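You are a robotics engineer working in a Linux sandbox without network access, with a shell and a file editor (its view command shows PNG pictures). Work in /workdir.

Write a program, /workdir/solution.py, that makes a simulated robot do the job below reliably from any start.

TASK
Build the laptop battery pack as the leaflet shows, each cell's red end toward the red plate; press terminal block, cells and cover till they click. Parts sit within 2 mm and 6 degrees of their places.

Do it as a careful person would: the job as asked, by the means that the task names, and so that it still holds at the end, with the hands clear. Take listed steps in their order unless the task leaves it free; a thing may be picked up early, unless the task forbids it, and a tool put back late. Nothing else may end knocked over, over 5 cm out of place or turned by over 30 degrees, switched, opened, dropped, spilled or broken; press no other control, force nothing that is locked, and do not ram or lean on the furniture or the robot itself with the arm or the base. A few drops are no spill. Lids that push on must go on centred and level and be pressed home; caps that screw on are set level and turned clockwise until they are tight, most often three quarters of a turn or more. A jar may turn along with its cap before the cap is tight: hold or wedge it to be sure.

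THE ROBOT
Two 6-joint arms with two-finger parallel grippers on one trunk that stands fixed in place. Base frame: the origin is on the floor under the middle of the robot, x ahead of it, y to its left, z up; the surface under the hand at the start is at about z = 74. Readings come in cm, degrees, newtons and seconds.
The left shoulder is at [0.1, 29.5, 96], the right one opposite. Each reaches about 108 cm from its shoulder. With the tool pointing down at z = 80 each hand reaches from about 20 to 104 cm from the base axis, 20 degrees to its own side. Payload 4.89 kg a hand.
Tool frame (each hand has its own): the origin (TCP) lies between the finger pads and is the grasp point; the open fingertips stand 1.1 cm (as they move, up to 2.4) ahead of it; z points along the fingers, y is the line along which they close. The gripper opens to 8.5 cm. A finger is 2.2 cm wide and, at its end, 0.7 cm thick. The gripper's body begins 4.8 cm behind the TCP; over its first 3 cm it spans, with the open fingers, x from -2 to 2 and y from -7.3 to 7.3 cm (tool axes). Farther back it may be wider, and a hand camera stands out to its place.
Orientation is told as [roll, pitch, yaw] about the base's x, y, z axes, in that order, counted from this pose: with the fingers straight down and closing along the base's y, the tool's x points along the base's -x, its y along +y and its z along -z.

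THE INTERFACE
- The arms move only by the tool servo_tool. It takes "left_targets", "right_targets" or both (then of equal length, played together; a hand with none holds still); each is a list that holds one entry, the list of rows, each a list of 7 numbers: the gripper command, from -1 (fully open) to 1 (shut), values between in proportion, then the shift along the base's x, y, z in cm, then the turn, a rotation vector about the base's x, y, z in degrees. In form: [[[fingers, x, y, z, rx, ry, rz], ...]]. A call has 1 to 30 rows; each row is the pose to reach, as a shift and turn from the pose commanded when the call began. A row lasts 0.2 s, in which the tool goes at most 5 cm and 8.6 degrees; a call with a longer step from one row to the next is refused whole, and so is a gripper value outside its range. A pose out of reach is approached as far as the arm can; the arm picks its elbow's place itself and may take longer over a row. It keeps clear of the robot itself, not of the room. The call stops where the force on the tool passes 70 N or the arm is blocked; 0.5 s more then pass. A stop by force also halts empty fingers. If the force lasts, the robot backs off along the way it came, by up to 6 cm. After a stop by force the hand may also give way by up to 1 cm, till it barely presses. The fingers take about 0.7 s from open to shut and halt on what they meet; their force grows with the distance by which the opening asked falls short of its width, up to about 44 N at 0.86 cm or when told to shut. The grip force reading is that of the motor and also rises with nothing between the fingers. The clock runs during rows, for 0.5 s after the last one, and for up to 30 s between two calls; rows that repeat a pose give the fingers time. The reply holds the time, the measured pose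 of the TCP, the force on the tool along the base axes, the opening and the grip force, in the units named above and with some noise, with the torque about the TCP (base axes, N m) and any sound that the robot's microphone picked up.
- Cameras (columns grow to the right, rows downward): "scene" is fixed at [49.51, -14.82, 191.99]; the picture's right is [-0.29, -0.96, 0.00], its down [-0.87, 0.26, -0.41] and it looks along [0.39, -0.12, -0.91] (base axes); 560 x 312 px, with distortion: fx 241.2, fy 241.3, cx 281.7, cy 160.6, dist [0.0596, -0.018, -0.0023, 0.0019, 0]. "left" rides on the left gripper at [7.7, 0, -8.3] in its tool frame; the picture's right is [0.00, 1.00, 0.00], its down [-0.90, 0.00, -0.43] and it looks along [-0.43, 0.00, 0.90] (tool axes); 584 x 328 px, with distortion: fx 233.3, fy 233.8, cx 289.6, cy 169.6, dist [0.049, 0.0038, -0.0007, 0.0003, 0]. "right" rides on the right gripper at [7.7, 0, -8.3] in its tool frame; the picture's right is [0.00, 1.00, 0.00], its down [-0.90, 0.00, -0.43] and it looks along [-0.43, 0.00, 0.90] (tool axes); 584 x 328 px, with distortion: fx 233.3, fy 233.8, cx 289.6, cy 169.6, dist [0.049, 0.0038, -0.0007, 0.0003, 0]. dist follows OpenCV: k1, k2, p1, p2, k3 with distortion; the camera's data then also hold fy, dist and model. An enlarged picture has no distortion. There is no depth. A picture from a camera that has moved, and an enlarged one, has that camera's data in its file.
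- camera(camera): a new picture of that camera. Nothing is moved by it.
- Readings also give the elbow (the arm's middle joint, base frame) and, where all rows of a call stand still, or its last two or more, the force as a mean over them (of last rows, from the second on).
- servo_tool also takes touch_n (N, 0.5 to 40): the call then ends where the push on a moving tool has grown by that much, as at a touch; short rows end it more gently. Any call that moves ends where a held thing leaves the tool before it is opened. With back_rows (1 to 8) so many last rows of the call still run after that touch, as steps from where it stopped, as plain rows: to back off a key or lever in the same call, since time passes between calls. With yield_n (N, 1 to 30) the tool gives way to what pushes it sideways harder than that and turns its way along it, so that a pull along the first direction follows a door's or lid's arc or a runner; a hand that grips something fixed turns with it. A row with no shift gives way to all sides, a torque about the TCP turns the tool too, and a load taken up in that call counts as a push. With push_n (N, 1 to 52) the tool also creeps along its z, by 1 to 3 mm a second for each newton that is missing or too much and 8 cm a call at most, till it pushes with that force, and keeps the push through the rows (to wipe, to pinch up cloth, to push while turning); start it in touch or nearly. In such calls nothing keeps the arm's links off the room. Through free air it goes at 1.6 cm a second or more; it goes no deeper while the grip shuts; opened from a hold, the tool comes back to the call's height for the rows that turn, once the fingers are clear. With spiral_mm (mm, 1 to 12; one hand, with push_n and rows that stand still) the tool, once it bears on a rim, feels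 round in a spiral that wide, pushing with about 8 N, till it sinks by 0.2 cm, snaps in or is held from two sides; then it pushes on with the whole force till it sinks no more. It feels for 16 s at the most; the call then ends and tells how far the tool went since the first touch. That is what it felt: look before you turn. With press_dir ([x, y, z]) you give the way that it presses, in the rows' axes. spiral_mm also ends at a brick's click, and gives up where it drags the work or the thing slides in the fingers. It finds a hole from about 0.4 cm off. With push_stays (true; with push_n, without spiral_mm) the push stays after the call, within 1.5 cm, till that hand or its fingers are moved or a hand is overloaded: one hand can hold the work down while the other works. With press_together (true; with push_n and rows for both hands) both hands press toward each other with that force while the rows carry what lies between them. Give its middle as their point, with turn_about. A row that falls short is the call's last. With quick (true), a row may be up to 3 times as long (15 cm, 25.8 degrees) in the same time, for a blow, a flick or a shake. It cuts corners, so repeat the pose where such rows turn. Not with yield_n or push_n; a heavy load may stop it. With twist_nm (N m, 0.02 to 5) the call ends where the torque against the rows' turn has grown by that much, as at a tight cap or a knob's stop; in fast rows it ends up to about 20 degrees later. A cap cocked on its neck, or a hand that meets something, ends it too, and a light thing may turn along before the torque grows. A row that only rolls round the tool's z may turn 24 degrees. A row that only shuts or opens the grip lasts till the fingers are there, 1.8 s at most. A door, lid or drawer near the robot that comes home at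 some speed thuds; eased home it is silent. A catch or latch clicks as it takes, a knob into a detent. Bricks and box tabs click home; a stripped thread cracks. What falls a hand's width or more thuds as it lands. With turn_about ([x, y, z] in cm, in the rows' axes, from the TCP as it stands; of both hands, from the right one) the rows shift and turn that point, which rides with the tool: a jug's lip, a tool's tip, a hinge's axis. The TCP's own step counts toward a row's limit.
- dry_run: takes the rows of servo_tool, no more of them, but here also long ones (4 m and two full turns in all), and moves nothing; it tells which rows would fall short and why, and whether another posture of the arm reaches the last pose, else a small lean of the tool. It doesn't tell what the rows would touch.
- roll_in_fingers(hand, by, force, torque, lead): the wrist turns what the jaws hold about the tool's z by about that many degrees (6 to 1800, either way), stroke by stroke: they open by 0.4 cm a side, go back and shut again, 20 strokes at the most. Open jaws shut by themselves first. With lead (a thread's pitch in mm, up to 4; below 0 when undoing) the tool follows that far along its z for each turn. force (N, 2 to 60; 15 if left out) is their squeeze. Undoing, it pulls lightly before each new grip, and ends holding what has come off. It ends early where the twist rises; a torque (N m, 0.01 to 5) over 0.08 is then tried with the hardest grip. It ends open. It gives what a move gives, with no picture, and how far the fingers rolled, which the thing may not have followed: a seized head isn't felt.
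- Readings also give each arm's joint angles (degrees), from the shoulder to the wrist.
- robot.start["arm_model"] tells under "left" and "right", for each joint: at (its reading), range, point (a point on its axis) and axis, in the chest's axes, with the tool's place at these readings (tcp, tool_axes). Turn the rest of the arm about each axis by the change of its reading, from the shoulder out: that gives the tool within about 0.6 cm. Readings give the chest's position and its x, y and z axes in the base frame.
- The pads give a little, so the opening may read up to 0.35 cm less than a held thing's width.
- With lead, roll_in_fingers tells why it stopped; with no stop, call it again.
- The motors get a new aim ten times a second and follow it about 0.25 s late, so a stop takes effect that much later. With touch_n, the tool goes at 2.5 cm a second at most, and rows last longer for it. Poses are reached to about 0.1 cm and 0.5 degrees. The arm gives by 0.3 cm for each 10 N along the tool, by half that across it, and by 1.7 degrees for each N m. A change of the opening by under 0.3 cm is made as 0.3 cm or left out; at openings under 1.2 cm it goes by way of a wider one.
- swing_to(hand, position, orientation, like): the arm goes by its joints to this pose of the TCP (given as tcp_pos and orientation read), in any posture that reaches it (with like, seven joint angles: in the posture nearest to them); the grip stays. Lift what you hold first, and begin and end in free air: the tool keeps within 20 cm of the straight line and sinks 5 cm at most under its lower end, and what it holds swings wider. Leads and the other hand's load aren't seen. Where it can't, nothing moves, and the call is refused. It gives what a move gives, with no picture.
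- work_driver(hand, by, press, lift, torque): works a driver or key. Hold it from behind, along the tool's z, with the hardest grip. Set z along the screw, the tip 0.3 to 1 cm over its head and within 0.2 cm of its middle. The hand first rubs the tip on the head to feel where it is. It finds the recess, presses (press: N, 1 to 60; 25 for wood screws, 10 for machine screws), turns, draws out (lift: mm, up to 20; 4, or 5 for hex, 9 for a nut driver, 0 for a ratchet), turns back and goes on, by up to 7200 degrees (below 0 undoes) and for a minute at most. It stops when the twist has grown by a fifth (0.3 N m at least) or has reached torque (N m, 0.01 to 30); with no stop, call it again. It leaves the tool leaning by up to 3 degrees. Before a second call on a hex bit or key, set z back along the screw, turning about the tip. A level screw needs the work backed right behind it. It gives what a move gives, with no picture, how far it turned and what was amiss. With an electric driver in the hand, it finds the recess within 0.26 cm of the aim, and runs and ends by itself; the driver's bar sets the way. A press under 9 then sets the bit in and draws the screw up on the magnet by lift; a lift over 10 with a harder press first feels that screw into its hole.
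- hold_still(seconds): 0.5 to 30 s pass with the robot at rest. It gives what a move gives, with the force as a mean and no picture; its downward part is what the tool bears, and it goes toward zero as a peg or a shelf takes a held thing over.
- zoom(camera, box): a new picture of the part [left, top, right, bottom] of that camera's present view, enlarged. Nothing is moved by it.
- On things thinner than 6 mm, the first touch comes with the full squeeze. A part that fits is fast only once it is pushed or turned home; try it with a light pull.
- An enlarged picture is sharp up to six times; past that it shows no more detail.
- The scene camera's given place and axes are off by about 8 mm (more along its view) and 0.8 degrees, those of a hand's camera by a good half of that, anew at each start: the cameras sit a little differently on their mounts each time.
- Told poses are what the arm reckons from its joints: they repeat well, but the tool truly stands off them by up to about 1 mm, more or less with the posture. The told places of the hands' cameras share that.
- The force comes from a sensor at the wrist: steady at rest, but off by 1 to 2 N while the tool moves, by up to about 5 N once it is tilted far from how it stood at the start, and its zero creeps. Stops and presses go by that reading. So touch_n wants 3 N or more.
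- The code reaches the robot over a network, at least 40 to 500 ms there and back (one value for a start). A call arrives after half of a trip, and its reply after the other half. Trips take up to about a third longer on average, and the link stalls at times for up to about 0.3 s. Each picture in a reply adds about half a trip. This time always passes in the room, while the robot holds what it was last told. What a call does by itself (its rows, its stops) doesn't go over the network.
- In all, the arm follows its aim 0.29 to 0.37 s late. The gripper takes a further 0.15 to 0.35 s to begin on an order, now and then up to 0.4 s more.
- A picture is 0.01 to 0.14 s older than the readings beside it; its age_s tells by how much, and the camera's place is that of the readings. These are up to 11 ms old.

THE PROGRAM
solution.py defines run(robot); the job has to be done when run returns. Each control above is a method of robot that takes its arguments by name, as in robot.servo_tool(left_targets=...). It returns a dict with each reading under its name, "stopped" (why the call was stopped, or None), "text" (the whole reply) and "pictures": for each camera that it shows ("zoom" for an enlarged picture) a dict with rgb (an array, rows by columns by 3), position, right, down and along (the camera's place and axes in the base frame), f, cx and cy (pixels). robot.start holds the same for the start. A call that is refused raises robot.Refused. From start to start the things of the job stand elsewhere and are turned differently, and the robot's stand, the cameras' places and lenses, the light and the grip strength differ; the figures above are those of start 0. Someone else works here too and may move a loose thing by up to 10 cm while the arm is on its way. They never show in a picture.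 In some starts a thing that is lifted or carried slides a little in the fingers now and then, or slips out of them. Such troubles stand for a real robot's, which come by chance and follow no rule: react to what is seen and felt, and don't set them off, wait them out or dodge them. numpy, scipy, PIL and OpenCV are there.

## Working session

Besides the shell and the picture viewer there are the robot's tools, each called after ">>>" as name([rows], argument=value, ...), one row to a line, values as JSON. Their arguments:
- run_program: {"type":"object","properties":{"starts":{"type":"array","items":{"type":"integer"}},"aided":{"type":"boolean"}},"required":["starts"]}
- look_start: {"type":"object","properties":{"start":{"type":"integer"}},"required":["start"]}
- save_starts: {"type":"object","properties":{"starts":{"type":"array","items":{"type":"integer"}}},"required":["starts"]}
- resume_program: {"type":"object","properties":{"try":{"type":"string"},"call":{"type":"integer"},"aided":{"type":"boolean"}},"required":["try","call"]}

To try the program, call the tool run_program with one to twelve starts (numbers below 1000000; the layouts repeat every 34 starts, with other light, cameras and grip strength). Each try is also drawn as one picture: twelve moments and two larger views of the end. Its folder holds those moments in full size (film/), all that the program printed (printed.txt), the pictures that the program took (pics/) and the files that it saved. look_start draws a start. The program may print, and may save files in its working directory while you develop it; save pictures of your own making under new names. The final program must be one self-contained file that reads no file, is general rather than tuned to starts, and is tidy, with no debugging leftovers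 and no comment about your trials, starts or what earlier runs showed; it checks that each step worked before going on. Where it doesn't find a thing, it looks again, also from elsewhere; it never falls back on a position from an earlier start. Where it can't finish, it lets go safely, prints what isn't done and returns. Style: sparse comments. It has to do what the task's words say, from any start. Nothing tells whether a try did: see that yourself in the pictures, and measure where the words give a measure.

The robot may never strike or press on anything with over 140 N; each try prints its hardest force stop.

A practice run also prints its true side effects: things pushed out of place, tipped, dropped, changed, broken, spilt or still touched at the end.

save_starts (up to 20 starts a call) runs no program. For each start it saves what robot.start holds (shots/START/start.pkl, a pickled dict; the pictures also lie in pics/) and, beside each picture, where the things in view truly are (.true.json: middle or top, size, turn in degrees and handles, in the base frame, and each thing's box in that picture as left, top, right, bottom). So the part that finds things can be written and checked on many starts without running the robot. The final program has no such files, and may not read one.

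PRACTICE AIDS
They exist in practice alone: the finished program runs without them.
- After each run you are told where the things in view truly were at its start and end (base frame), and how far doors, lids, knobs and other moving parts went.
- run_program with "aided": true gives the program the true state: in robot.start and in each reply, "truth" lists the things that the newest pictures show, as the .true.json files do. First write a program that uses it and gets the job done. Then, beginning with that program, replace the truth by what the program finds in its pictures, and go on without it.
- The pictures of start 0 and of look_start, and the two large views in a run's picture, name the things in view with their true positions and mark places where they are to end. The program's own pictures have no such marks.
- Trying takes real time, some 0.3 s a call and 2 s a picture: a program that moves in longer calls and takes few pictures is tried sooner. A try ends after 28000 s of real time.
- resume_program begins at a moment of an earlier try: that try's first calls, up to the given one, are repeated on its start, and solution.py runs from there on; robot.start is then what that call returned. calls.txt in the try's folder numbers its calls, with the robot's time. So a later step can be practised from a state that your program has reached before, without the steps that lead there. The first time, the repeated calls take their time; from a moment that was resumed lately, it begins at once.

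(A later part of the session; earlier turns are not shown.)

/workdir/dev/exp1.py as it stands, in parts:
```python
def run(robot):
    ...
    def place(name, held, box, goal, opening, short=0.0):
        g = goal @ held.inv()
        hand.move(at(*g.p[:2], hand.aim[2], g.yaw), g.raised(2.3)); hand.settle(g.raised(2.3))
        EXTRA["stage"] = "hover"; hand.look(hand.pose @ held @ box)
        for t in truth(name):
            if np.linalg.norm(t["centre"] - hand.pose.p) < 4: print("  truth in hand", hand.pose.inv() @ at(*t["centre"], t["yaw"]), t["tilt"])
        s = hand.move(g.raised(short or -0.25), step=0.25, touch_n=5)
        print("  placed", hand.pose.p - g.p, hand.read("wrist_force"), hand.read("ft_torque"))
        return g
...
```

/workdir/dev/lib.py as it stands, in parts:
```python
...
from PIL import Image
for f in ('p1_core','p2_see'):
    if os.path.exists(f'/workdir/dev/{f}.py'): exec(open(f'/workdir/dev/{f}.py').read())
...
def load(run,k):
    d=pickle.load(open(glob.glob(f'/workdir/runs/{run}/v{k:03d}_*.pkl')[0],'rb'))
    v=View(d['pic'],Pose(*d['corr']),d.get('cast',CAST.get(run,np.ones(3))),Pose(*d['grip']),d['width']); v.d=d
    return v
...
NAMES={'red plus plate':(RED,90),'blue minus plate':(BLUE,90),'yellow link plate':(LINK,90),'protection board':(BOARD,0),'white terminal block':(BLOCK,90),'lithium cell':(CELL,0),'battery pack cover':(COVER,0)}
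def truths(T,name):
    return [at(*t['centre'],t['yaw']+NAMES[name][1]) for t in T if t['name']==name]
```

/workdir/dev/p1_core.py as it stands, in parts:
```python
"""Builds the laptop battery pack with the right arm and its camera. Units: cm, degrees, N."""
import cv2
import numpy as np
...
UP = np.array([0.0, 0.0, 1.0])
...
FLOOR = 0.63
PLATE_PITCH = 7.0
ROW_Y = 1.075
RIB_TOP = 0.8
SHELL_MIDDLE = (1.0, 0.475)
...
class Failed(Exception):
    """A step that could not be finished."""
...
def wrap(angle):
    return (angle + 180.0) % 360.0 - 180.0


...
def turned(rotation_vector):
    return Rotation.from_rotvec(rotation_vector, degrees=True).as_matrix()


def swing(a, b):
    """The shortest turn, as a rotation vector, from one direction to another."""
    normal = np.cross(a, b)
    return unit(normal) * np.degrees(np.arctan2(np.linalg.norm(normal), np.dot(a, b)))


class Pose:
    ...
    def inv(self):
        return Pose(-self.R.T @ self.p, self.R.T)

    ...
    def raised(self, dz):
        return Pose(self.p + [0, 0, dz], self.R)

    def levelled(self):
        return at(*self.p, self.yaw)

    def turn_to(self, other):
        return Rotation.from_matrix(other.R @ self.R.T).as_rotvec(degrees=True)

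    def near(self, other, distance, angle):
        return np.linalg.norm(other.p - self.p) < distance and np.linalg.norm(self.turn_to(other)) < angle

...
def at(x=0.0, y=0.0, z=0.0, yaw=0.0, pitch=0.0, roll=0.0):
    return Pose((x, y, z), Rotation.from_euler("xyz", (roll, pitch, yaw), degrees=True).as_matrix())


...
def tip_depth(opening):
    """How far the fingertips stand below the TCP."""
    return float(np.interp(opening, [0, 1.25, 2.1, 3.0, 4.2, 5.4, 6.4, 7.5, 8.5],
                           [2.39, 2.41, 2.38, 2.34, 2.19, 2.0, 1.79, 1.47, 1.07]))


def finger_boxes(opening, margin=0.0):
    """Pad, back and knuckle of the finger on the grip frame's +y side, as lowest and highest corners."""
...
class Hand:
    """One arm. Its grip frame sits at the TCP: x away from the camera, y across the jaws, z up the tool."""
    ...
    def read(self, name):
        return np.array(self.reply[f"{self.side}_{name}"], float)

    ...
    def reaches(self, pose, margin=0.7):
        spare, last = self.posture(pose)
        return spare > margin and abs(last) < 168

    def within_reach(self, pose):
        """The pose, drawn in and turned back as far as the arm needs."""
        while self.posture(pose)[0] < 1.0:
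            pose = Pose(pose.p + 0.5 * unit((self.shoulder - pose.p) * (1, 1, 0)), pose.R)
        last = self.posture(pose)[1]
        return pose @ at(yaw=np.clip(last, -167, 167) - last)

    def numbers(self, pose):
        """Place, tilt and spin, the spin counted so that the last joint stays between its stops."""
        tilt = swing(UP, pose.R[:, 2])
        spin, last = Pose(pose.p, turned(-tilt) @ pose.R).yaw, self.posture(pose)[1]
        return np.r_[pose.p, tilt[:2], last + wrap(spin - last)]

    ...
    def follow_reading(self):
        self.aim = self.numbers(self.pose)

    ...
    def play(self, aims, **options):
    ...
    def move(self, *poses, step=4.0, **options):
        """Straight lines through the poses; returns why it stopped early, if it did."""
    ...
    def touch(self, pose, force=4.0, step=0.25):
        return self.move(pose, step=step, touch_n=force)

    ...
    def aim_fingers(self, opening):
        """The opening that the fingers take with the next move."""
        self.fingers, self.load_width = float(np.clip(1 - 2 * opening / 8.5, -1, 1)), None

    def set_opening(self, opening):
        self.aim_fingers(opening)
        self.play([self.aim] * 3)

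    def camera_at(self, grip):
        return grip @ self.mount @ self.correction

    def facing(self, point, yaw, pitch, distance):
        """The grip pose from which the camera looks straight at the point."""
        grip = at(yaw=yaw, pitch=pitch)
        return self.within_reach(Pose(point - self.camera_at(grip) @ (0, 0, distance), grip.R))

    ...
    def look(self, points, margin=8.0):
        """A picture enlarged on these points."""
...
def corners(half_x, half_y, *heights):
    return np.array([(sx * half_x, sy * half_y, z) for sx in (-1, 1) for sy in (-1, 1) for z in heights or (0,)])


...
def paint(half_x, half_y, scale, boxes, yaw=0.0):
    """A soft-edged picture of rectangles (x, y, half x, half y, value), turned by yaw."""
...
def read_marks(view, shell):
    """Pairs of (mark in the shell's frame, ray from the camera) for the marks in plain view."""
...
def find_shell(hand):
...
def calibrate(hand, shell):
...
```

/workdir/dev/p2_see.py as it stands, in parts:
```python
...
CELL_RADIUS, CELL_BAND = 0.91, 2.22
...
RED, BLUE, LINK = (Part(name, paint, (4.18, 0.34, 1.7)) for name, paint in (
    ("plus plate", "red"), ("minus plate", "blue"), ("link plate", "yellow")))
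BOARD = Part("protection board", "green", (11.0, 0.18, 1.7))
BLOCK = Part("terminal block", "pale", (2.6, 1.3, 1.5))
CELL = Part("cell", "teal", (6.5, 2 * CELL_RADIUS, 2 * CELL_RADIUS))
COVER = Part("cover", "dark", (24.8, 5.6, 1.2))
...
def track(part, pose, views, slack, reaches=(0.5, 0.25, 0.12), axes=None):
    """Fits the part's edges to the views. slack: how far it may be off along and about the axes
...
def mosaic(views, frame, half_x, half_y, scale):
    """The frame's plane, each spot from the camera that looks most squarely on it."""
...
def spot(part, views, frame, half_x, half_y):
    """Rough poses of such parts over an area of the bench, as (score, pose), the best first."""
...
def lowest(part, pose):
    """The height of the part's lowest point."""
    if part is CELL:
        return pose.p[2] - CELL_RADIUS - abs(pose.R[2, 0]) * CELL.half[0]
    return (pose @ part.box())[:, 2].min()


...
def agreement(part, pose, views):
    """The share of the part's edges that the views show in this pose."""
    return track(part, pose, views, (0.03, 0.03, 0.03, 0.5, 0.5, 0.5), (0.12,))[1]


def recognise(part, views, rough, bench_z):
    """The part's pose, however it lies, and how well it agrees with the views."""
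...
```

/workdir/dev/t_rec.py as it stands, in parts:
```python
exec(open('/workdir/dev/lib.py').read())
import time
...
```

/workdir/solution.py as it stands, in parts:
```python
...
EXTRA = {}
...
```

```bash
cd /workdir && cat > dev/p3_work.py <<'E'


# ---------------------------------------------------------------- choosing a hold

BITE = {CELL: 1.16, COVER: 0.95, BLOCK: 0.45}
AXES = np.r_[np.eye(3), -np.eye(3)]


class Hold:
    """A way to take a part: the grip's pose and the jaws' line in the part's own frame."""

    def __init__(self, grip, across, width, opening, fits):
        self.grip, self.across, self.width, self.opening, self.fits = grip, across, width, opening, fits

    def centred(self, held):
        """The part's pose in the grip frame once the jaws have centred and squared it."""
        return Pose(held.p * (1, 0, 1), turned(swing(held.R @ self.across, (0, 1, 0))) @ held.R)


def holds(part, pose):
    """Yields (effort, hold) for the ways to take a part that lies so."""
    for up, across in product(AXES, AXES):
        if (pose.R @ up)[2] < 0.55 or up @ across:
            continue
        face = Pose(up * part.half, np.c_[np.cross(across, up), across, up])
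        length, width, _ = 2 * np.abs(face.R.T @ part.half)
        if width > 7:
            continue
        proper = up[2] > 0 and across[0 if part is BLOCK else 1] != 0
        shifts = np.array([0, -0.5, 0.5, -1, 1]) * max(0.5, length * 0.17)
        rolls = (0, -3, 3, -6, 6) if part is COVER else (0,)
        for shift, lean, roll, slack in product(shifts, (0, -10, 10, -25, 25), rolls, (1.4, 0.6)):
            bite = BITE.get(part, 0.7) - 1.1 * abs(np.sin(np.radians(lean)))
            grip = face @ at(shift, 0, -bite, 0, lean, roll) @ at(z=tip_depth(width))
            fits = proper and abs(lean) <= 10 and (part is not BLOCK or shift == lean == 0)
            effort = (6 * (not fits) + 0.3 * abs(shift) + 0.06 * abs(lean) + 0.4 * abs(roll) + 0.5 * (slack < 1)
                      + 0.05 * (pose @ grip).tilt)
            yield effort, Hold(grip, across, width, max(width + slack, 1.25), fits)


def surface(part):
    """Points all over a part, in its own frame."""
    if part is CELL:
        return np.array([(x, CELL_RADIUS * np.cos(a), CELL_RADIUS * np.sin(a))
                         for x in np.linspace(-1, 1, 18) * part.half[0] for a in np.radians(np.arange(0, 360, 20))])
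    points = np.array(list(product(*(np.linspace(-h, h, int(h / 0.2) + 2) for h in part.half))))
    return points[(np.abs(points) > part.half - 1e-6).any(1)]


def shell_surface():
    along, across = np.arange(-11.3, 13.4, 0.35), np.arange(-2.25, 3.3, 0.35)
    return np.array([(x, y, 0) for x in np.arange(-12.5, 14.6, 0.5) for y in np.arange(-3.2, 4.3, 0.5)]
                    + [(x, y, RIB_TOP) for x in along for y in (-2.25, 0, 2.25, 3.2)]
                    + [(x, y, RIB_TOP) for x in (-11.3, 13.3) for y in across]
                    + [(x, y, 1.5) for x in (-11.0, 13.0) for y in (-1.9, 2.85)])


def finger_corners(opening):
    boxes = [(low + high) / 2 + corners(1, 1, -1, 1) * (high - low) / 2 for low, high in finger_boxes(opening)]
    return np.concatenate([box * (1, side, 1) for box in boxes for side in (-1, 1)])


def room_for(grip, openings, cloud):
    """How near the fingers come to these points; below 0 where they would be in the way."""
    q = grip.inv() @ cloud
    q[:, 1] = np.abs(q[:, 1])
    room = 1.0
    for low, high in (box for opening in openings for box in finger_boxes(opening)):
        room = np.maximum(low - q, q - high).max(1).min(initial=room)
    return room


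# ---------------------------------------------------------------- the job

STEPS = [(RED, at(10.5, 0.05, 0.85, 90)), (BLUE, at(-10.5, 0.05, 0.85, 90)),
         (LINK, at(3.5, 0.05, 0.85, 90)), (LINK, at(-3.5, 0.05, 0.85, 90)),
         (BOARD, at(0, 2.65, 0.85)), (BLOCK, at(12.68, 0.475, 0.75, 90)),
         *((CELL, at(bay * PLATE_PITCH, row * ROW_Y, 0.92)) for row in (1, -1) for bay in (-1, 0, 1)),
         (COVER, at(*SHELL_MIDDLE, 1.45))]
PARTS = (RED, BLUE, LINK, BOARD, BLOCK, CELL, COVER)
CLICKING = (BLOCK, CELL, COVER)
CARRY_HEIGHT = 3.6


class Missed(Exception):
    """A try that did not work out; it can be made again."""


def alike(part, pose):
    """The poses in which a part is as good as in this one."""
    return [pose] if part in CLICKING else [pose, pose @ at(yaw=180)]


def follow_marks(view, shell):
    """The shell's pose, brought up to date by those of its marks that the view shows."""
    rows, misses = [np.diag([0.2, 0.2, 3.0])], [np.zeros(3)]
    for point, ray in read_marks(view, shell):
        eye, way = shell.inv() @ view.camera.p, shell.R.T @ view.camera.R @ (*ray, 1)
        rows.append([[1, 0, -point[1]], [0, 1, point[0]]])
        misses.append((eye - way * eye[2] / way[2] - point)[:2])
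    x, y, turn = np.linalg.lstsq(np.concatenate(rows), np.concatenate(misses), rcond=None)[0]
    return shell @ at(x, y, 0, np.degrees(turn))


def in_hand(part, held, view):
    """The held part's pose in the grip frame, after whatever sliding the view shows."""
    grip = view.grip
    firm, share = track(part, grip @ held, [view], (0.02, 0.05, 0.02, 0.2, 0.2, 0.2), (0.25, 0.12), grip.R)
    slid, better = track(part, grip @ held, [view], (0.6, 0.05, 0.6, 0.2, 12, 0.2), (0.9, 0.5, 0.25, 0.12), grip.R)
    return grip.inv() @ (slid if better > share + 0.12 else firm)


class Builder:
    def __init__(self, robot):
        self.hand, self.helper = Hand(robot, "right"), Hand(robot, "left")
        self.shell, self.overview, self.leads = None, [], None
        self.done, self.bad_grips = [], []

    @property
    def bench_z(self):
        return self.shell.p[2] - FLOOR

    def inward(self, pose):
        """The pose, drawn in to where the hand can turn without its camera meeting anything."""
        x, y, z = self.shell.inv() @ pose.p
        return Pose(self.shell @ (np.clip(x, -22, 28), np.clip(y, -14, 6), z), pose.R)

    def go(self, *poses, **options):
        if self.hand.move(*poses, **options):
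            raise Missed("the hand met something on its way")

    def travel(self, pose):
        """Empty-handed: up, across and down."""
        hand = self.hand
        start = hand.commanded
        height = max(self.bench_z + 7, min(start.p[2], pose.p[2]))
        way = [p.raised(max(height - p.p[2], 0)) for p in (start, pose)]
        if abs(hand.numbers(pose)[5] - hand.aim[5]) > 25:
            way[1:1] = [self.inward(p) for p in way]
        self.go(*way, pose)

    def lift(self, height):
        self.hand.move(self.hand.commanded @ at(z=height), step=1.5)

    def survey(self, aside=0.0):
        """Looks the bench over and notes, for each kind of part, where one seems to lie."""
        hand = self.hand
        hand.aim_fingers(1.4)
        self.overview = []
        stations = [(-17, -12), (-17, 9), (21, 9), (21, -12)]
        for x, y in stations[::1 if (self.shell.inv() @ hand.pose.p)[0] < 0 else -1]:
            middle = at(*(self.shell @ (x + aside, y, -FLOOR)))
            self.travel(hand.facing(middle @ (6, 0, 0), 0, 14, 37))
            self.overview.append(hand.look(middle @ corners(14, 24)))
        self.leads = {}
        for part in PARTS:
            found = spot(part, self.overview, self.shell @ at(6, -1.5, -FLOOR), 38, 21.5)
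            seats = [(self.shell @ seat).p for kind, seat in self.done]
            found = [(score, pose) for score, pose in found
                     if not any(kind is part and np.linalg.norm((self.shell @ seat).p[:2] - pose.p[:2]) < 1.2
                                for kind, seat in self.done)]
            self.leads[part] = found

    def wanted(self, part):
        return sum(kind is part for kind, _ in STEPS) - sum(kind is part for kind, _ in self.done)

    def obstacles(self, near, views):
        """Points on the shell and on the parts around this place."""
        cloud = [self.shell @ shell_surface()] + [self.shell @ seat @ surface(part) for part, seat in self.done]
        for part in PARTS:
            for score, pose in self.leads[part][:self.wanted(part)]:
                if score > 0.5 and np.linalg.norm(pose.p - near) < part.half[0] + 7:
                    seen, share = track(part, pose, views, (0.5, 0.5, 0.4, 1, 3, 5)) if views else (pose, 0)
                    cloud.append((seen if share > 0.6 else pose) @ surface(part))
        cloud = np.concatenate(cloud)
        return cloud[np.linalg.norm(cloud - near, axis=1) < 11]

    def choose_hold(self, part, pose, views):
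        """The easiest hold that the arm reaches and that leaves the fingers room."""
        hand, options = self.hand, []
        for effort, hold in holds(part, pose):
            grip = pose @ hold.grip
            rise = max(self.bench_z + 0.06 - (grip @ finger_corners(hold.width))[:, 2].min(), 0)
            grip = grip.raised(rise)
            hold.grip = pose.inv() @ grip
            if hand.reaches(grip, 0.5) and hand.reaches(grip @ at(z=3.5), 0.3):
                camera = hand.camera_at(grip)
                effort += (rise + 0.25 * np.linalg.norm(camera.p - self.inward(camera).p) + 0.004 * abs(grip.yaw)
                           + 1.0 * bool(views[1:] and not hand.pose.near(grip, 6, 15))
                           + 5 * sum(grip.near(bad, 0.3, 5) for bad in self.bad_grips))
                options.append((effort, hold))
        if not options:
            raise Missed(f"the {part.name} is out of reach")
        cloud, best = self.obstacles(pose.p, views), (np.inf, None)
        for effort, hold in sorted(options, key=lambda option: option[0]):
            if effort > best[0]:
                break
            room = room_for(pose @ hold.grip, (hold.opening, hold.width), cloud)
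            effort += 6 * max(0.25 - room, 0) + 10 * (room < 0)
            if effort < best[0]:
                best = (effort, hold)
        return best[1]

    def approach(self, part, pose):
        """Looks at a part from the side, then from just above; gives its pose and a hold on it."""
        hand, views = self.hand, []
        grip = (pose @ self.choose_hold(part, pose, views).grip).levelled()
        side = 1 if (grip.inv() @ self.shell.p)[1] > 0 else -1
        hand.aim_fingers(8.5)
        self.travel(hand.within_reach(grip @ at(0, 9 * side, 8)))
        for _ in range(4):
            views = views[:1] + [hand.look(pose @ part.box(2.0 if part is CELL else 1.5))]
            pose, share = recognise(part, views, pose, self.bench_z)
            if share < 0.5 or agreement(part, pose, views[-1:]) < 0.35:
                return None
            hold = self.choose_hold(part, pose, views)
            above = pose @ hold.grip @ at(z=3.5)
            hand.aim_fingers(hold.opening)
            if views[1:] and hand.pose.near(above, 1.5, 15):
                return pose, hold
            self.travel(above)
        return None

    def find(self, part):
        for aside in (None, 0.0, -6.0, 6.0):
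            if aside is not None:
                self.survey(aside)
            for _ in range(1 if aside is None else 4):
                if self.leads and self.leads[part]:
                    found = self.approach(part, self.leads[part].pop(0)[1])
                    if found:
                        return found
        raise Failed(f"the {part.name} was not found")

    def take(self, part, pose, hold):
        """Grips the part and lifts it; gives its pose in the grip frame."""
        hand, grip = self.hand, pose @ hold.grip
        hand.follow_reading()
        self.go(grip @ at(z=2.0))
        hand.touch(grip, 5.0, 0.4)
        if hand.pose.near(grip, 0.3, 3):
            hand.set_opening(0)
            if 0.5 * hold.width < hand.opening < hold.width + 0.4:
                held = hold.centred(hand.pose.inv() @ pose)
                hand.load_width = hand.opening
                if not hand.touch(hand.commanded @ at(z=1.2), 15.0, 0.4):
                    return held
            hand.set_opening(hold.opening)
        self.bad_grips.append(grip)
        raise Missed(f"the {part.name} was not gripped")

    def carry(self, part, held, goal):
        """Low and round the shell, so that a part that slips falls a short way and mostly on the bench."""
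        hand = self.hand
        height = self.bench_z + CARRY_HEIGHT + part.half[2]
        start, end = (p.raised(max(height - p.p[2], 0)) for p in (hand.commanded @ held, goal))
        x, y, z = self.shell.inv() @ self.inward(start).p
        lane = SHELL_MIDDLE[1] if part is COVER else 6.5 if y > 0.5 else -6.0
        turn = self.shell @ (SHELL_MIDDLE[0] if part is COVER else x, lane, z)
        beside = self.shell @ ((self.shell.inv() @ end.p)[0], lane, z)
        way = [start, Pose(turn, start.R), Pose(turn, end.R), Pose(beside, end.R), end]
        self.go(*(p @ held.inv() for p in way), step=2.5)

    def let_go(self, width):
        self.hand.set_opening(max(1.4, width + 0.45))
        self.lift(4.0)

    def free_spot(self, part, near):
        """A level pose on bare mat, with room for the fingers, not far from this one."""
        rgb, points = mosaic(self.overview, self.shell @ at(3, -3, -FLOOR), 30, 18, 4)
        shade = np.log(cv2.blur(rgb, (3, 3)) + 6)
        shade -= np.median(shade, axis=(0, 1))
        bare = (np.ptp(shade, axis=2) < 0.13) & (np.abs(shade[..., 1]) < 0.4)
        bare &= np.linalg.norm((points - near.p)[..., :2], axis=2) > 2.0
        half_x, half_y = part.half[0] + 1.8, part.half[1] + 2.6
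        crowded = cv2.filter2D(np.float32(~bare), -1, paint(half_x, half_y, 4, [(0, 0, half_x, half_y, 1)]))
        x, y = np.moveaxis(self.shell.inv() @ points, -1, 0)[:2]
        effort = (crowded + 0.1 * np.linalg.norm(points - near.p, axis=2)
                  + np.maximum(np.abs(x - 3) - 24, 0) + np.maximum(np.abs(y + 2) - 11, 0))
        best = points[np.unravel_index(effort.argmin(), effort.shape)]
        return at(*best[:2], self.bench_z + part.half[2], self.shell.yaw)

    def set_aside(self, part, held, hold):
        """Puts the held part down on bare mat, where it can be taken properly."""
        hand = self.hand
        now = hand.commanded @ held
        place = self.free_spot(part, now)
        face = Pose((0, 0, 0), hold.grip.R @ turned(swing(UP, hold.grip.R.T @ AXES[(AXES @ hold.grip.R[:, 2]).argmax()])))
        ways = [at(*place.p, place.yaw + turn) @ face.inv() for turn in (0, 90, 180, 270)]
        ways = [way for way in ways if abs(way.R[:, 0] @ place.R[:, 1]) < 0.5]
        goal = min(ways, key=lambda way: abs((way @ held.inv()).yaw) + 0.1 * np.linalg.norm(now.turn_to(way)))
        goal = goal.raised(self.bench_z - lowest(part, goal))
        up, over = (p.raised(max(self.bench_z + CARRY_HEIGHT - lowest(part, p), 0)) for p in (now, goal))
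        self.go(*(p @ held.inv() for p in (up, self.inward(up), over, goal.raised(1.0))), step=2.5)
        hand.touch(goal.raised(-0.6) @ held.inv())
        self.let_go(hold.width + 0.5)
        self.leads[part].insert(0, (1.0, goal))

    def lower(self, part, grip):
        """Lowers the held part into its seat; whether it went in."""
        hand = self.hand
        depth = 0.0
        if part is CELL:
            depth = max(self.shell.p[2] + 1.85 - (grip @ finger_corners(2 * CELL_RADIUS))[:, 2].min(), 0)
        allowed = depth + {CELL: 0.2, COVER: 0.55}.get(part, 0.3)
        hand.follow_reading()
        self.go(grip.raised(hand.aim[2] - grip.p[2]), grip.raised(2.1 if part is CELL else 1.4), step=1.5)
        free = hand.read("ft_torque")
        for _ in range(4):
            hand.touch(grip.raised(depth if part is CELL else -0.3))
            if hand.pose.p[2] - grip.p[2] < allowed:
                return True
            if part is not CELL:
                hand.play([hand.aim] * 3, push_n=9.0, spiral_mm=3.0)
                return hand.pose.p[2] - grip.p[2] < allowed
            hand.press(6.0)
            lever = np.cross(UP, hand.read("ft_torque") - free) @ self.shell.R[:, 0]
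            grip = Pose(grip.p - 0.08 * np.sign(lever) * self.shell.R[:, 0], grip.R)
            self.go(grip.raised(2.1), step=0.5)
        return False

    def insert(self, part, seat, held, hold):
        hand = self.hand
        seat = min(alike(part, seat), key=lambda s: abs((self.shell @ s @ held.inv()).yaw))
        hover = self.shell @ at(0, -2.2 if part is CELL else 0, 0) @ seat
        self.carry(part, held, hover)
        for _ in range(3):
            view = hand.look(np.r_[hand.pose @ held @ part.box(0.6), self.shell @ seat @ corners(3, 3)])
            held, self.shell = in_hand(part, held, view), follow_marks(view, self.shell)
            if self.lower(part, self.shell @ seat @ held.inv()):
                if part is COVER:
                    hand.press(25.0)
                self.let_go(hold.width)
                return
            self.go(hover.raised(self.bench_z + CARRY_HEIGHT - lowest(part, hover)) @ held.inv(), step=1.0)
        self.set_aside(part, held, hold)
        raise Missed(f"the {part.name} did not go in")

    def press(self, part, seat, along, force):
        """Presses on a seated part with shut fingers; gives how far it then stands above its seat."""
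        hand = self.hand
        top = (self.shell @ seat @ (along, 0, part.half[2])) + (0, 0, tip_depth(0))
        tips = min((at(*top, self.shell.yaw + turn) for turn in (0, 180)), key=lambda p: abs(wrap(p.yaw - hand.pose.yaw)))
        hand.aim_fingers(0)
        self.travel(tips.raised(2.0))
        hand.touch(tips.raised(-0.5), 4.0, 0.4)
        if hand.pose.p[2] - tips.p[2] > 0.3:
            hand.press(10.0)
        if -0.3 < hand.pose.p[2] - tips.p[2] < 0.55:
            hand.press(force)
        height = hand.pose.p[2] - tips.p[2]
        self.lift(3.0)
        return height

    def press_home(self, part, seat, clicks):
        for along, force in ((0, 26.0), (0, 38.0)):
            height = self.press(part, seat, along, force)
            if abs(height) > 0.3:
                raise Missed(f"the {part.name} does not lie in its seat")
            if self.hand.clicks > clicks:
                break
        if part is COVER:
            for along in (-10, 10):
                self.press(part, seat, along, 26.0)

    def sits(self, part, seat):
        """Whether a picture shows the part in its seat."""
        hand, goal = self.hand, self.shell @ seat
        yaw = min((goal.yaw + turn for turn in ((90, 270) if part is BLOCK else (0, 180))), key=lambda a: abs(wrap(a - hand.pose.yaw)))
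        grip = at(*goal.p[:2], self.shell.p[2] + (18 if part is COVER else 9), yaw)
        if part not in CLICKING:
            grip = grip @ at(0, 5 if (grip.inv() @ self.shell.p)[1] > 0 else -5, 0)
        hand.aim_fingers(8.5)
        self.travel(grip)
        view = hand.look(np.r_[goal @ part.box(1.0), goal @ corners(4, 4)])
        self.shell = follow_marks(view, self.shell)
        goal = self.shell @ seat
        pose, share = track(part, goal, [view], (0.2, 0.2, 0.05, 3, 2, 3), (0.4, 0.25, 0.12))
        self.checked = (goal.inv() @ pose, share)
        return share > 0.3 and pose.near(goal, 0.3, 8)

    def fit(self, part, seat):
        clicks, self.bad_grips = self.hand.clicks, []
        for _ in range(8):
            try:
                pose, hold = self.find(part)
                held = self.take(part, pose, hold)
                if not hold.fits:
                    self.set_aside(part, held, hold)
                    continue
                self.insert(part, seat, held, hold)
                if part in CLICKING:
                    self.press_home(part, seat, clicks)
                if self.sits(part, seat):
                    return
                raise Missed(f"the {part.name} is not in its seat")
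            except (Dropped, Missed) as trouble:
                print(str(trouble) or f"the {part.name} slipped out of the fingers", "- trying again")
                self.lift(4.0)
                self.leads = None
        raise Failed(f"the {part.name} could not be fitted")

    def build(self):
        hand = self.hand
        self.helper.move(at(40, 38, 112))
        hand.move(at(*hand.aim[:2], 112))
        self.shell = calibrate(hand, find_shell(hand))
        for step in STEPS:
            self.fit(*step)
            self.done.append(step)

    def withdraw(self):
        self.hand.aim_fingers(8.5)
        self.lift(15.0)


def run(robot):
    builder = Builder(robot)
    try:
        builder.build()
        print("The battery pack is built.")
    except Failed as trouble:
        print(f"Stopped: {trouble}. Not fitted:", ", ".join(step[0].name for step in STEPS if step not in builder.done))
    builder.withdraw()
E
sed -i 's/^import cv2$/from itertools import product\n\nimport cv2/' dev/p1_core.py
cat > dev/dbg.py <<'E'


# ---- debugging hooks (dev builds only)
import pickle as _pk, sys as _sys, time as _time
np.set_printoptions(precision=2, suppress=True, linewidth=160)
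Pose.__repr__ = lambda s: "(%.2f %.2f %.2f | %.1f %.1f %.1f)" % (*s.p, *Rotation.from_matrix(s.R).as_euler('xyz',degrees=True))
_n = [0]; EXTRA = {}; B = []; TR = [[]]
_NM = {RED: ('red plus plate', 90), BLUE: ('blue minus plate', 90), LINK: ('yellow link plate', 90), BOARD: ('protection board', 0), BLOCK: ('white terminal block', 90), CELL: ('lithium cell', 0), COVER: ('battery pack cover', 0)}
def _truth(part, pose):
    c = [t for t in TR[0] if t['name'] == _NM[part][0]]
    if not c: return ''
    t = min(c, key=lambda t: np.linalg.norm(t['centre'] - pose.p))
    return 'true-est %s yaw %.1f tilt %s' % (pose.R.T @ (t['centre'] - pose.p), (wrap(t['yaw'] + _NM[part][1] - pose.yaw) + 90) % 180 - 90 if part not in CLICKING else wrap(t['yaw'] + _NM[part][1] - pose.yaw), t.get('tilt'))
def _t(): return '[%.0f v%d]' % (B[0].hand.reply['time'], _n[0])
_zoom = Hand.zoom
def _z(self, box):
    v = _zoom(self, box)
    f = _sys._getframe(1); names = []
    while f and len(names) < 5:
        names.append(f.f_code.co_name); f = f.f_back
    _n[0] += 1
    v.n = _n[0]
    pic = self.reply["pictures"]["zoom"]
    tag = [n for n in names if n not in ("look", "<listcomp>")][0]
    TR[0] = self.reply.get("truth") or []
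    if B and B[0].shell is not None: EXTRA['shell'] = (B[0].shell.p, B[0].shell.R); EXTRA['done'] = len(B[0].done)
    _pk.dump(dict(pic=pic, corr=(self.correction.p, self.correction.R), grip=(v.grip.p, v.grip.R), width=self.opening, cast=self.cast,
                  truth=self.reply.get("truth"), names=names, t=self.reply["time"], extra=dict(EXTRA)), open("v%03d_%s.pkl" % (_n[0], tag), "wb"))
    return v
Hand.zoom = _z
_note = Hand.note
def _nt(self, reply):
    _note(self, reply)
    s = reply.get("stopped")
    keys = tuple(f"{side}_{k}" for side in ("left", "right") for k in ("tcp_pos", "orientation", "wrist_force", "ft_torque", "width", "grasp_force", "joint", "elbow"))
    extra = [l for l in reply["text"].split("\n") if l and not l.startswith(keys + ("chest", "time", "truth")) and not (s and s[:30] in l) and "picture" not in l[:60]]
    if (s and "as much as was asked" not in s) or extra: print("      !", "[%.0f]" % reply["time"], (s or "")[:130], [e[:260] for e in extra])
Hand.note = _nt
def _wrap(cls, name, after, before=None):
    old = getattr(cls, name) if cls else globals()[name]
    def new(*a, **k):
        if before: before(*a, **k)
        r = old(*a, **k)
        if after: after(r, *a, **k)
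        return r
    setattr(cls, name, new) if cls else globals().__setitem__(name, new)
_wrap(Builder, '__init__', lambda r, s, robot: B.append(s))
_wrap(None, 'calibrate', lambda r, h, s: print('shell', r, 'corr', h.correction, 'cast', h.cast, [(np.round(r.inv() @ t['centre'], 2), t['yaw']) for t in TR[0] if 'shell' in t['name']]))
_wrap(Builder, 'fit', None, lambda s, part, seat: print(_t(), '=====', len(s.done), part.name))
_wrap(Builder, 'survey', lambda r, s, *a: print(_t(), 'survey', ' '.join('%s:%s' % (p.name[:4], ','.join('%.2f' % l[0] for l in s.leads[p][:s.wanted(p) + 1])) for p in PARTS)))
def _rb(part, views, rough, z): EXTRA['part'] = part.name; EXTRA['rough'] = (rough.p, rough.R)
_wrap(None, 'recognise', lambda r, part, views, rough, z: print(_t(), ' rec%d' % len(views), B[0].shell.inv() @ r[0], '%.2f' % r[1], _truth(part, r[0])), _rb)
def _tb(s, part, pose, hold): print(_t(), ' hold', hold.grip, 'open %.2f' % hold.opening, hold.fits, 'yaw %.0f' % (pose @ hold.grip).yaw)
def _ta(r, s, part, pose, hold): EXTRA['held'] = (r.p, r.R); EXTRA['part'] = part.name
_wrap(Builder, 'take', _ta, _tb)
_wrap(None, 'in_hand', lambda r, part, held, view: print(_t(), ' inhand', held.inv() @ r, _truth(part, view.grip @ r)))
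_wrap(None, 'follow_marks', lambda r, view, shell: print('      marks %d' % len(read_marks(view, shell)), shell.inv() @ r, [np.round(r.inv() @ t['centre'], 2) for t in TR[0] if 'shell' in t['name']]))
_wrap(Builder, 'lower', lambda r, s, part, grip: print(_t(), ' lower', r, grip.inv() @ s.hand.pose, s.hand.read('wrist_force')))
_wrap(Hand, 'press', lambda r, s, force: print('      press %.0f z %.2f' % (force, s.pose.p[2] - B[0].shell.p[2]), s.read('wrist_force'), s.read('ft_torque')))
_wrap(Builder, 'press', lambda r, s, *a: print(_t(), ' pressed %.2f' % r))
_wrap(Builder, 'sits', lambda r, s, part, seat: print(_t(), ' sits', r, s.checked[0], '%.2f' % s.checked[1], _truth(part, s.shell @ seat)))
_wrap(Builder, 'set_aside', lambda r, s, part, *a: print(_t(), ' aside', s.shell.inv() @ s.leads[part][0][1]))
E
cat > dev/build.sh <<'E'
#!/bin/sh
cd /workdir
if [ "$1" = final ]; then cat dev/p1_core.py dev/p2_see.py dev/p3_work.py > solution.py
else cat dev/p1_core.py dev/p2_see.py dev/p3_work.py dev/dbg.py $1 > solution.py; fi
python3 -c "import solution" && python3 -m pyflakes solution.py 2>/dev/null; wc -l solution.py
E
chmod +x dev/build.sh; dev/build.sh
sed -i "s/for f in ('p1_core','p2_see'):/for f in ('p1_core','p2_see','p3_work'):/" dev/lib.py
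cat > dev/t_plan.py <<'E'
exec(open('/workdir/dev/lib.py').read())
import json,time
class R: pass
for st in range(20):
    r=R(); r.start=pickle.load(open(f'/workdir/shots/{st}/start.pkl','rb'))
    T=[]
    for f in glob.glob(f'/workdir/shots/{st}/pics/*.true.json'):
        j=json.load(open(f)); j=j if isinstance(j,list) else j.get('things',j)
        for t in j:
            if 'centre' in t and not any(t['name']==u['name'] and np.linalg.norm(np.subtract(t['centre'],u['centre']))<.5 for u in T): T.append(t)
    sh=[t for t in T if 'shell' in t['name']]
    if not sh: print(st,'no shell'); continue
    b=Builder(r); b.shell=at(*sh[0]['centre'][:2],74.63,sh[0]['yaw'])@at(-1,-.475)
    allp={p:[(1.0,q) for q in truths(T,n)] for n,(p,_) in NAMES.items()}
    out=[];t0=time.time()
    for part in PARTS:
        for k,(s,q) in enumerate(allp[part]):
            b.leads={p:[l for l in v if l[1] is not q] for p,v in allp.items()}
            try:
                h=b.choose_hold(part,q,[])
                if not h.fits or h.grip.tilt>1 or abs(h.grip.p[:2]).max()>.01 or h.opening<h.width+1.3: out.append('%s%s %s o%.1f'%(part.name[:5],h.grip,h.fits,h.opening-h.width))
            except Missed as e: out.append(str(e))
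    print(st,round(b.shell.yaw),'%.1fs'%(time.time()-t0),*out)
E
python3 dev/t_plan.py
```

```text
1222 solution.py
0 no shell
1 no shell
2 no shell
3 no shell
4 no shell
5 -90 1.5s
6 -90 1.3s
7 no shell
8 -90 1.0s
9 -90 1.2s
10 -90 1.0s minus(-0.42 0.00 2.70 | 0.0 10.0 180.0) True o1.4
11 -90 1.3s
12 -90 1.1s cell(0.00 0.50 1.51 | 0.0 0.0 90.0) False o1.4 cell(-0.00 0.25 1.51 | 0.0 0.0 -90.0) False o1.4
13 no shell
14 no shell
15 no shell
16 -90 1.5s cover(0.00 -0.20 1.77 | 6.0 0.0 0.0) True o1.4
17 no shell
18 no shell
19 no shell
```

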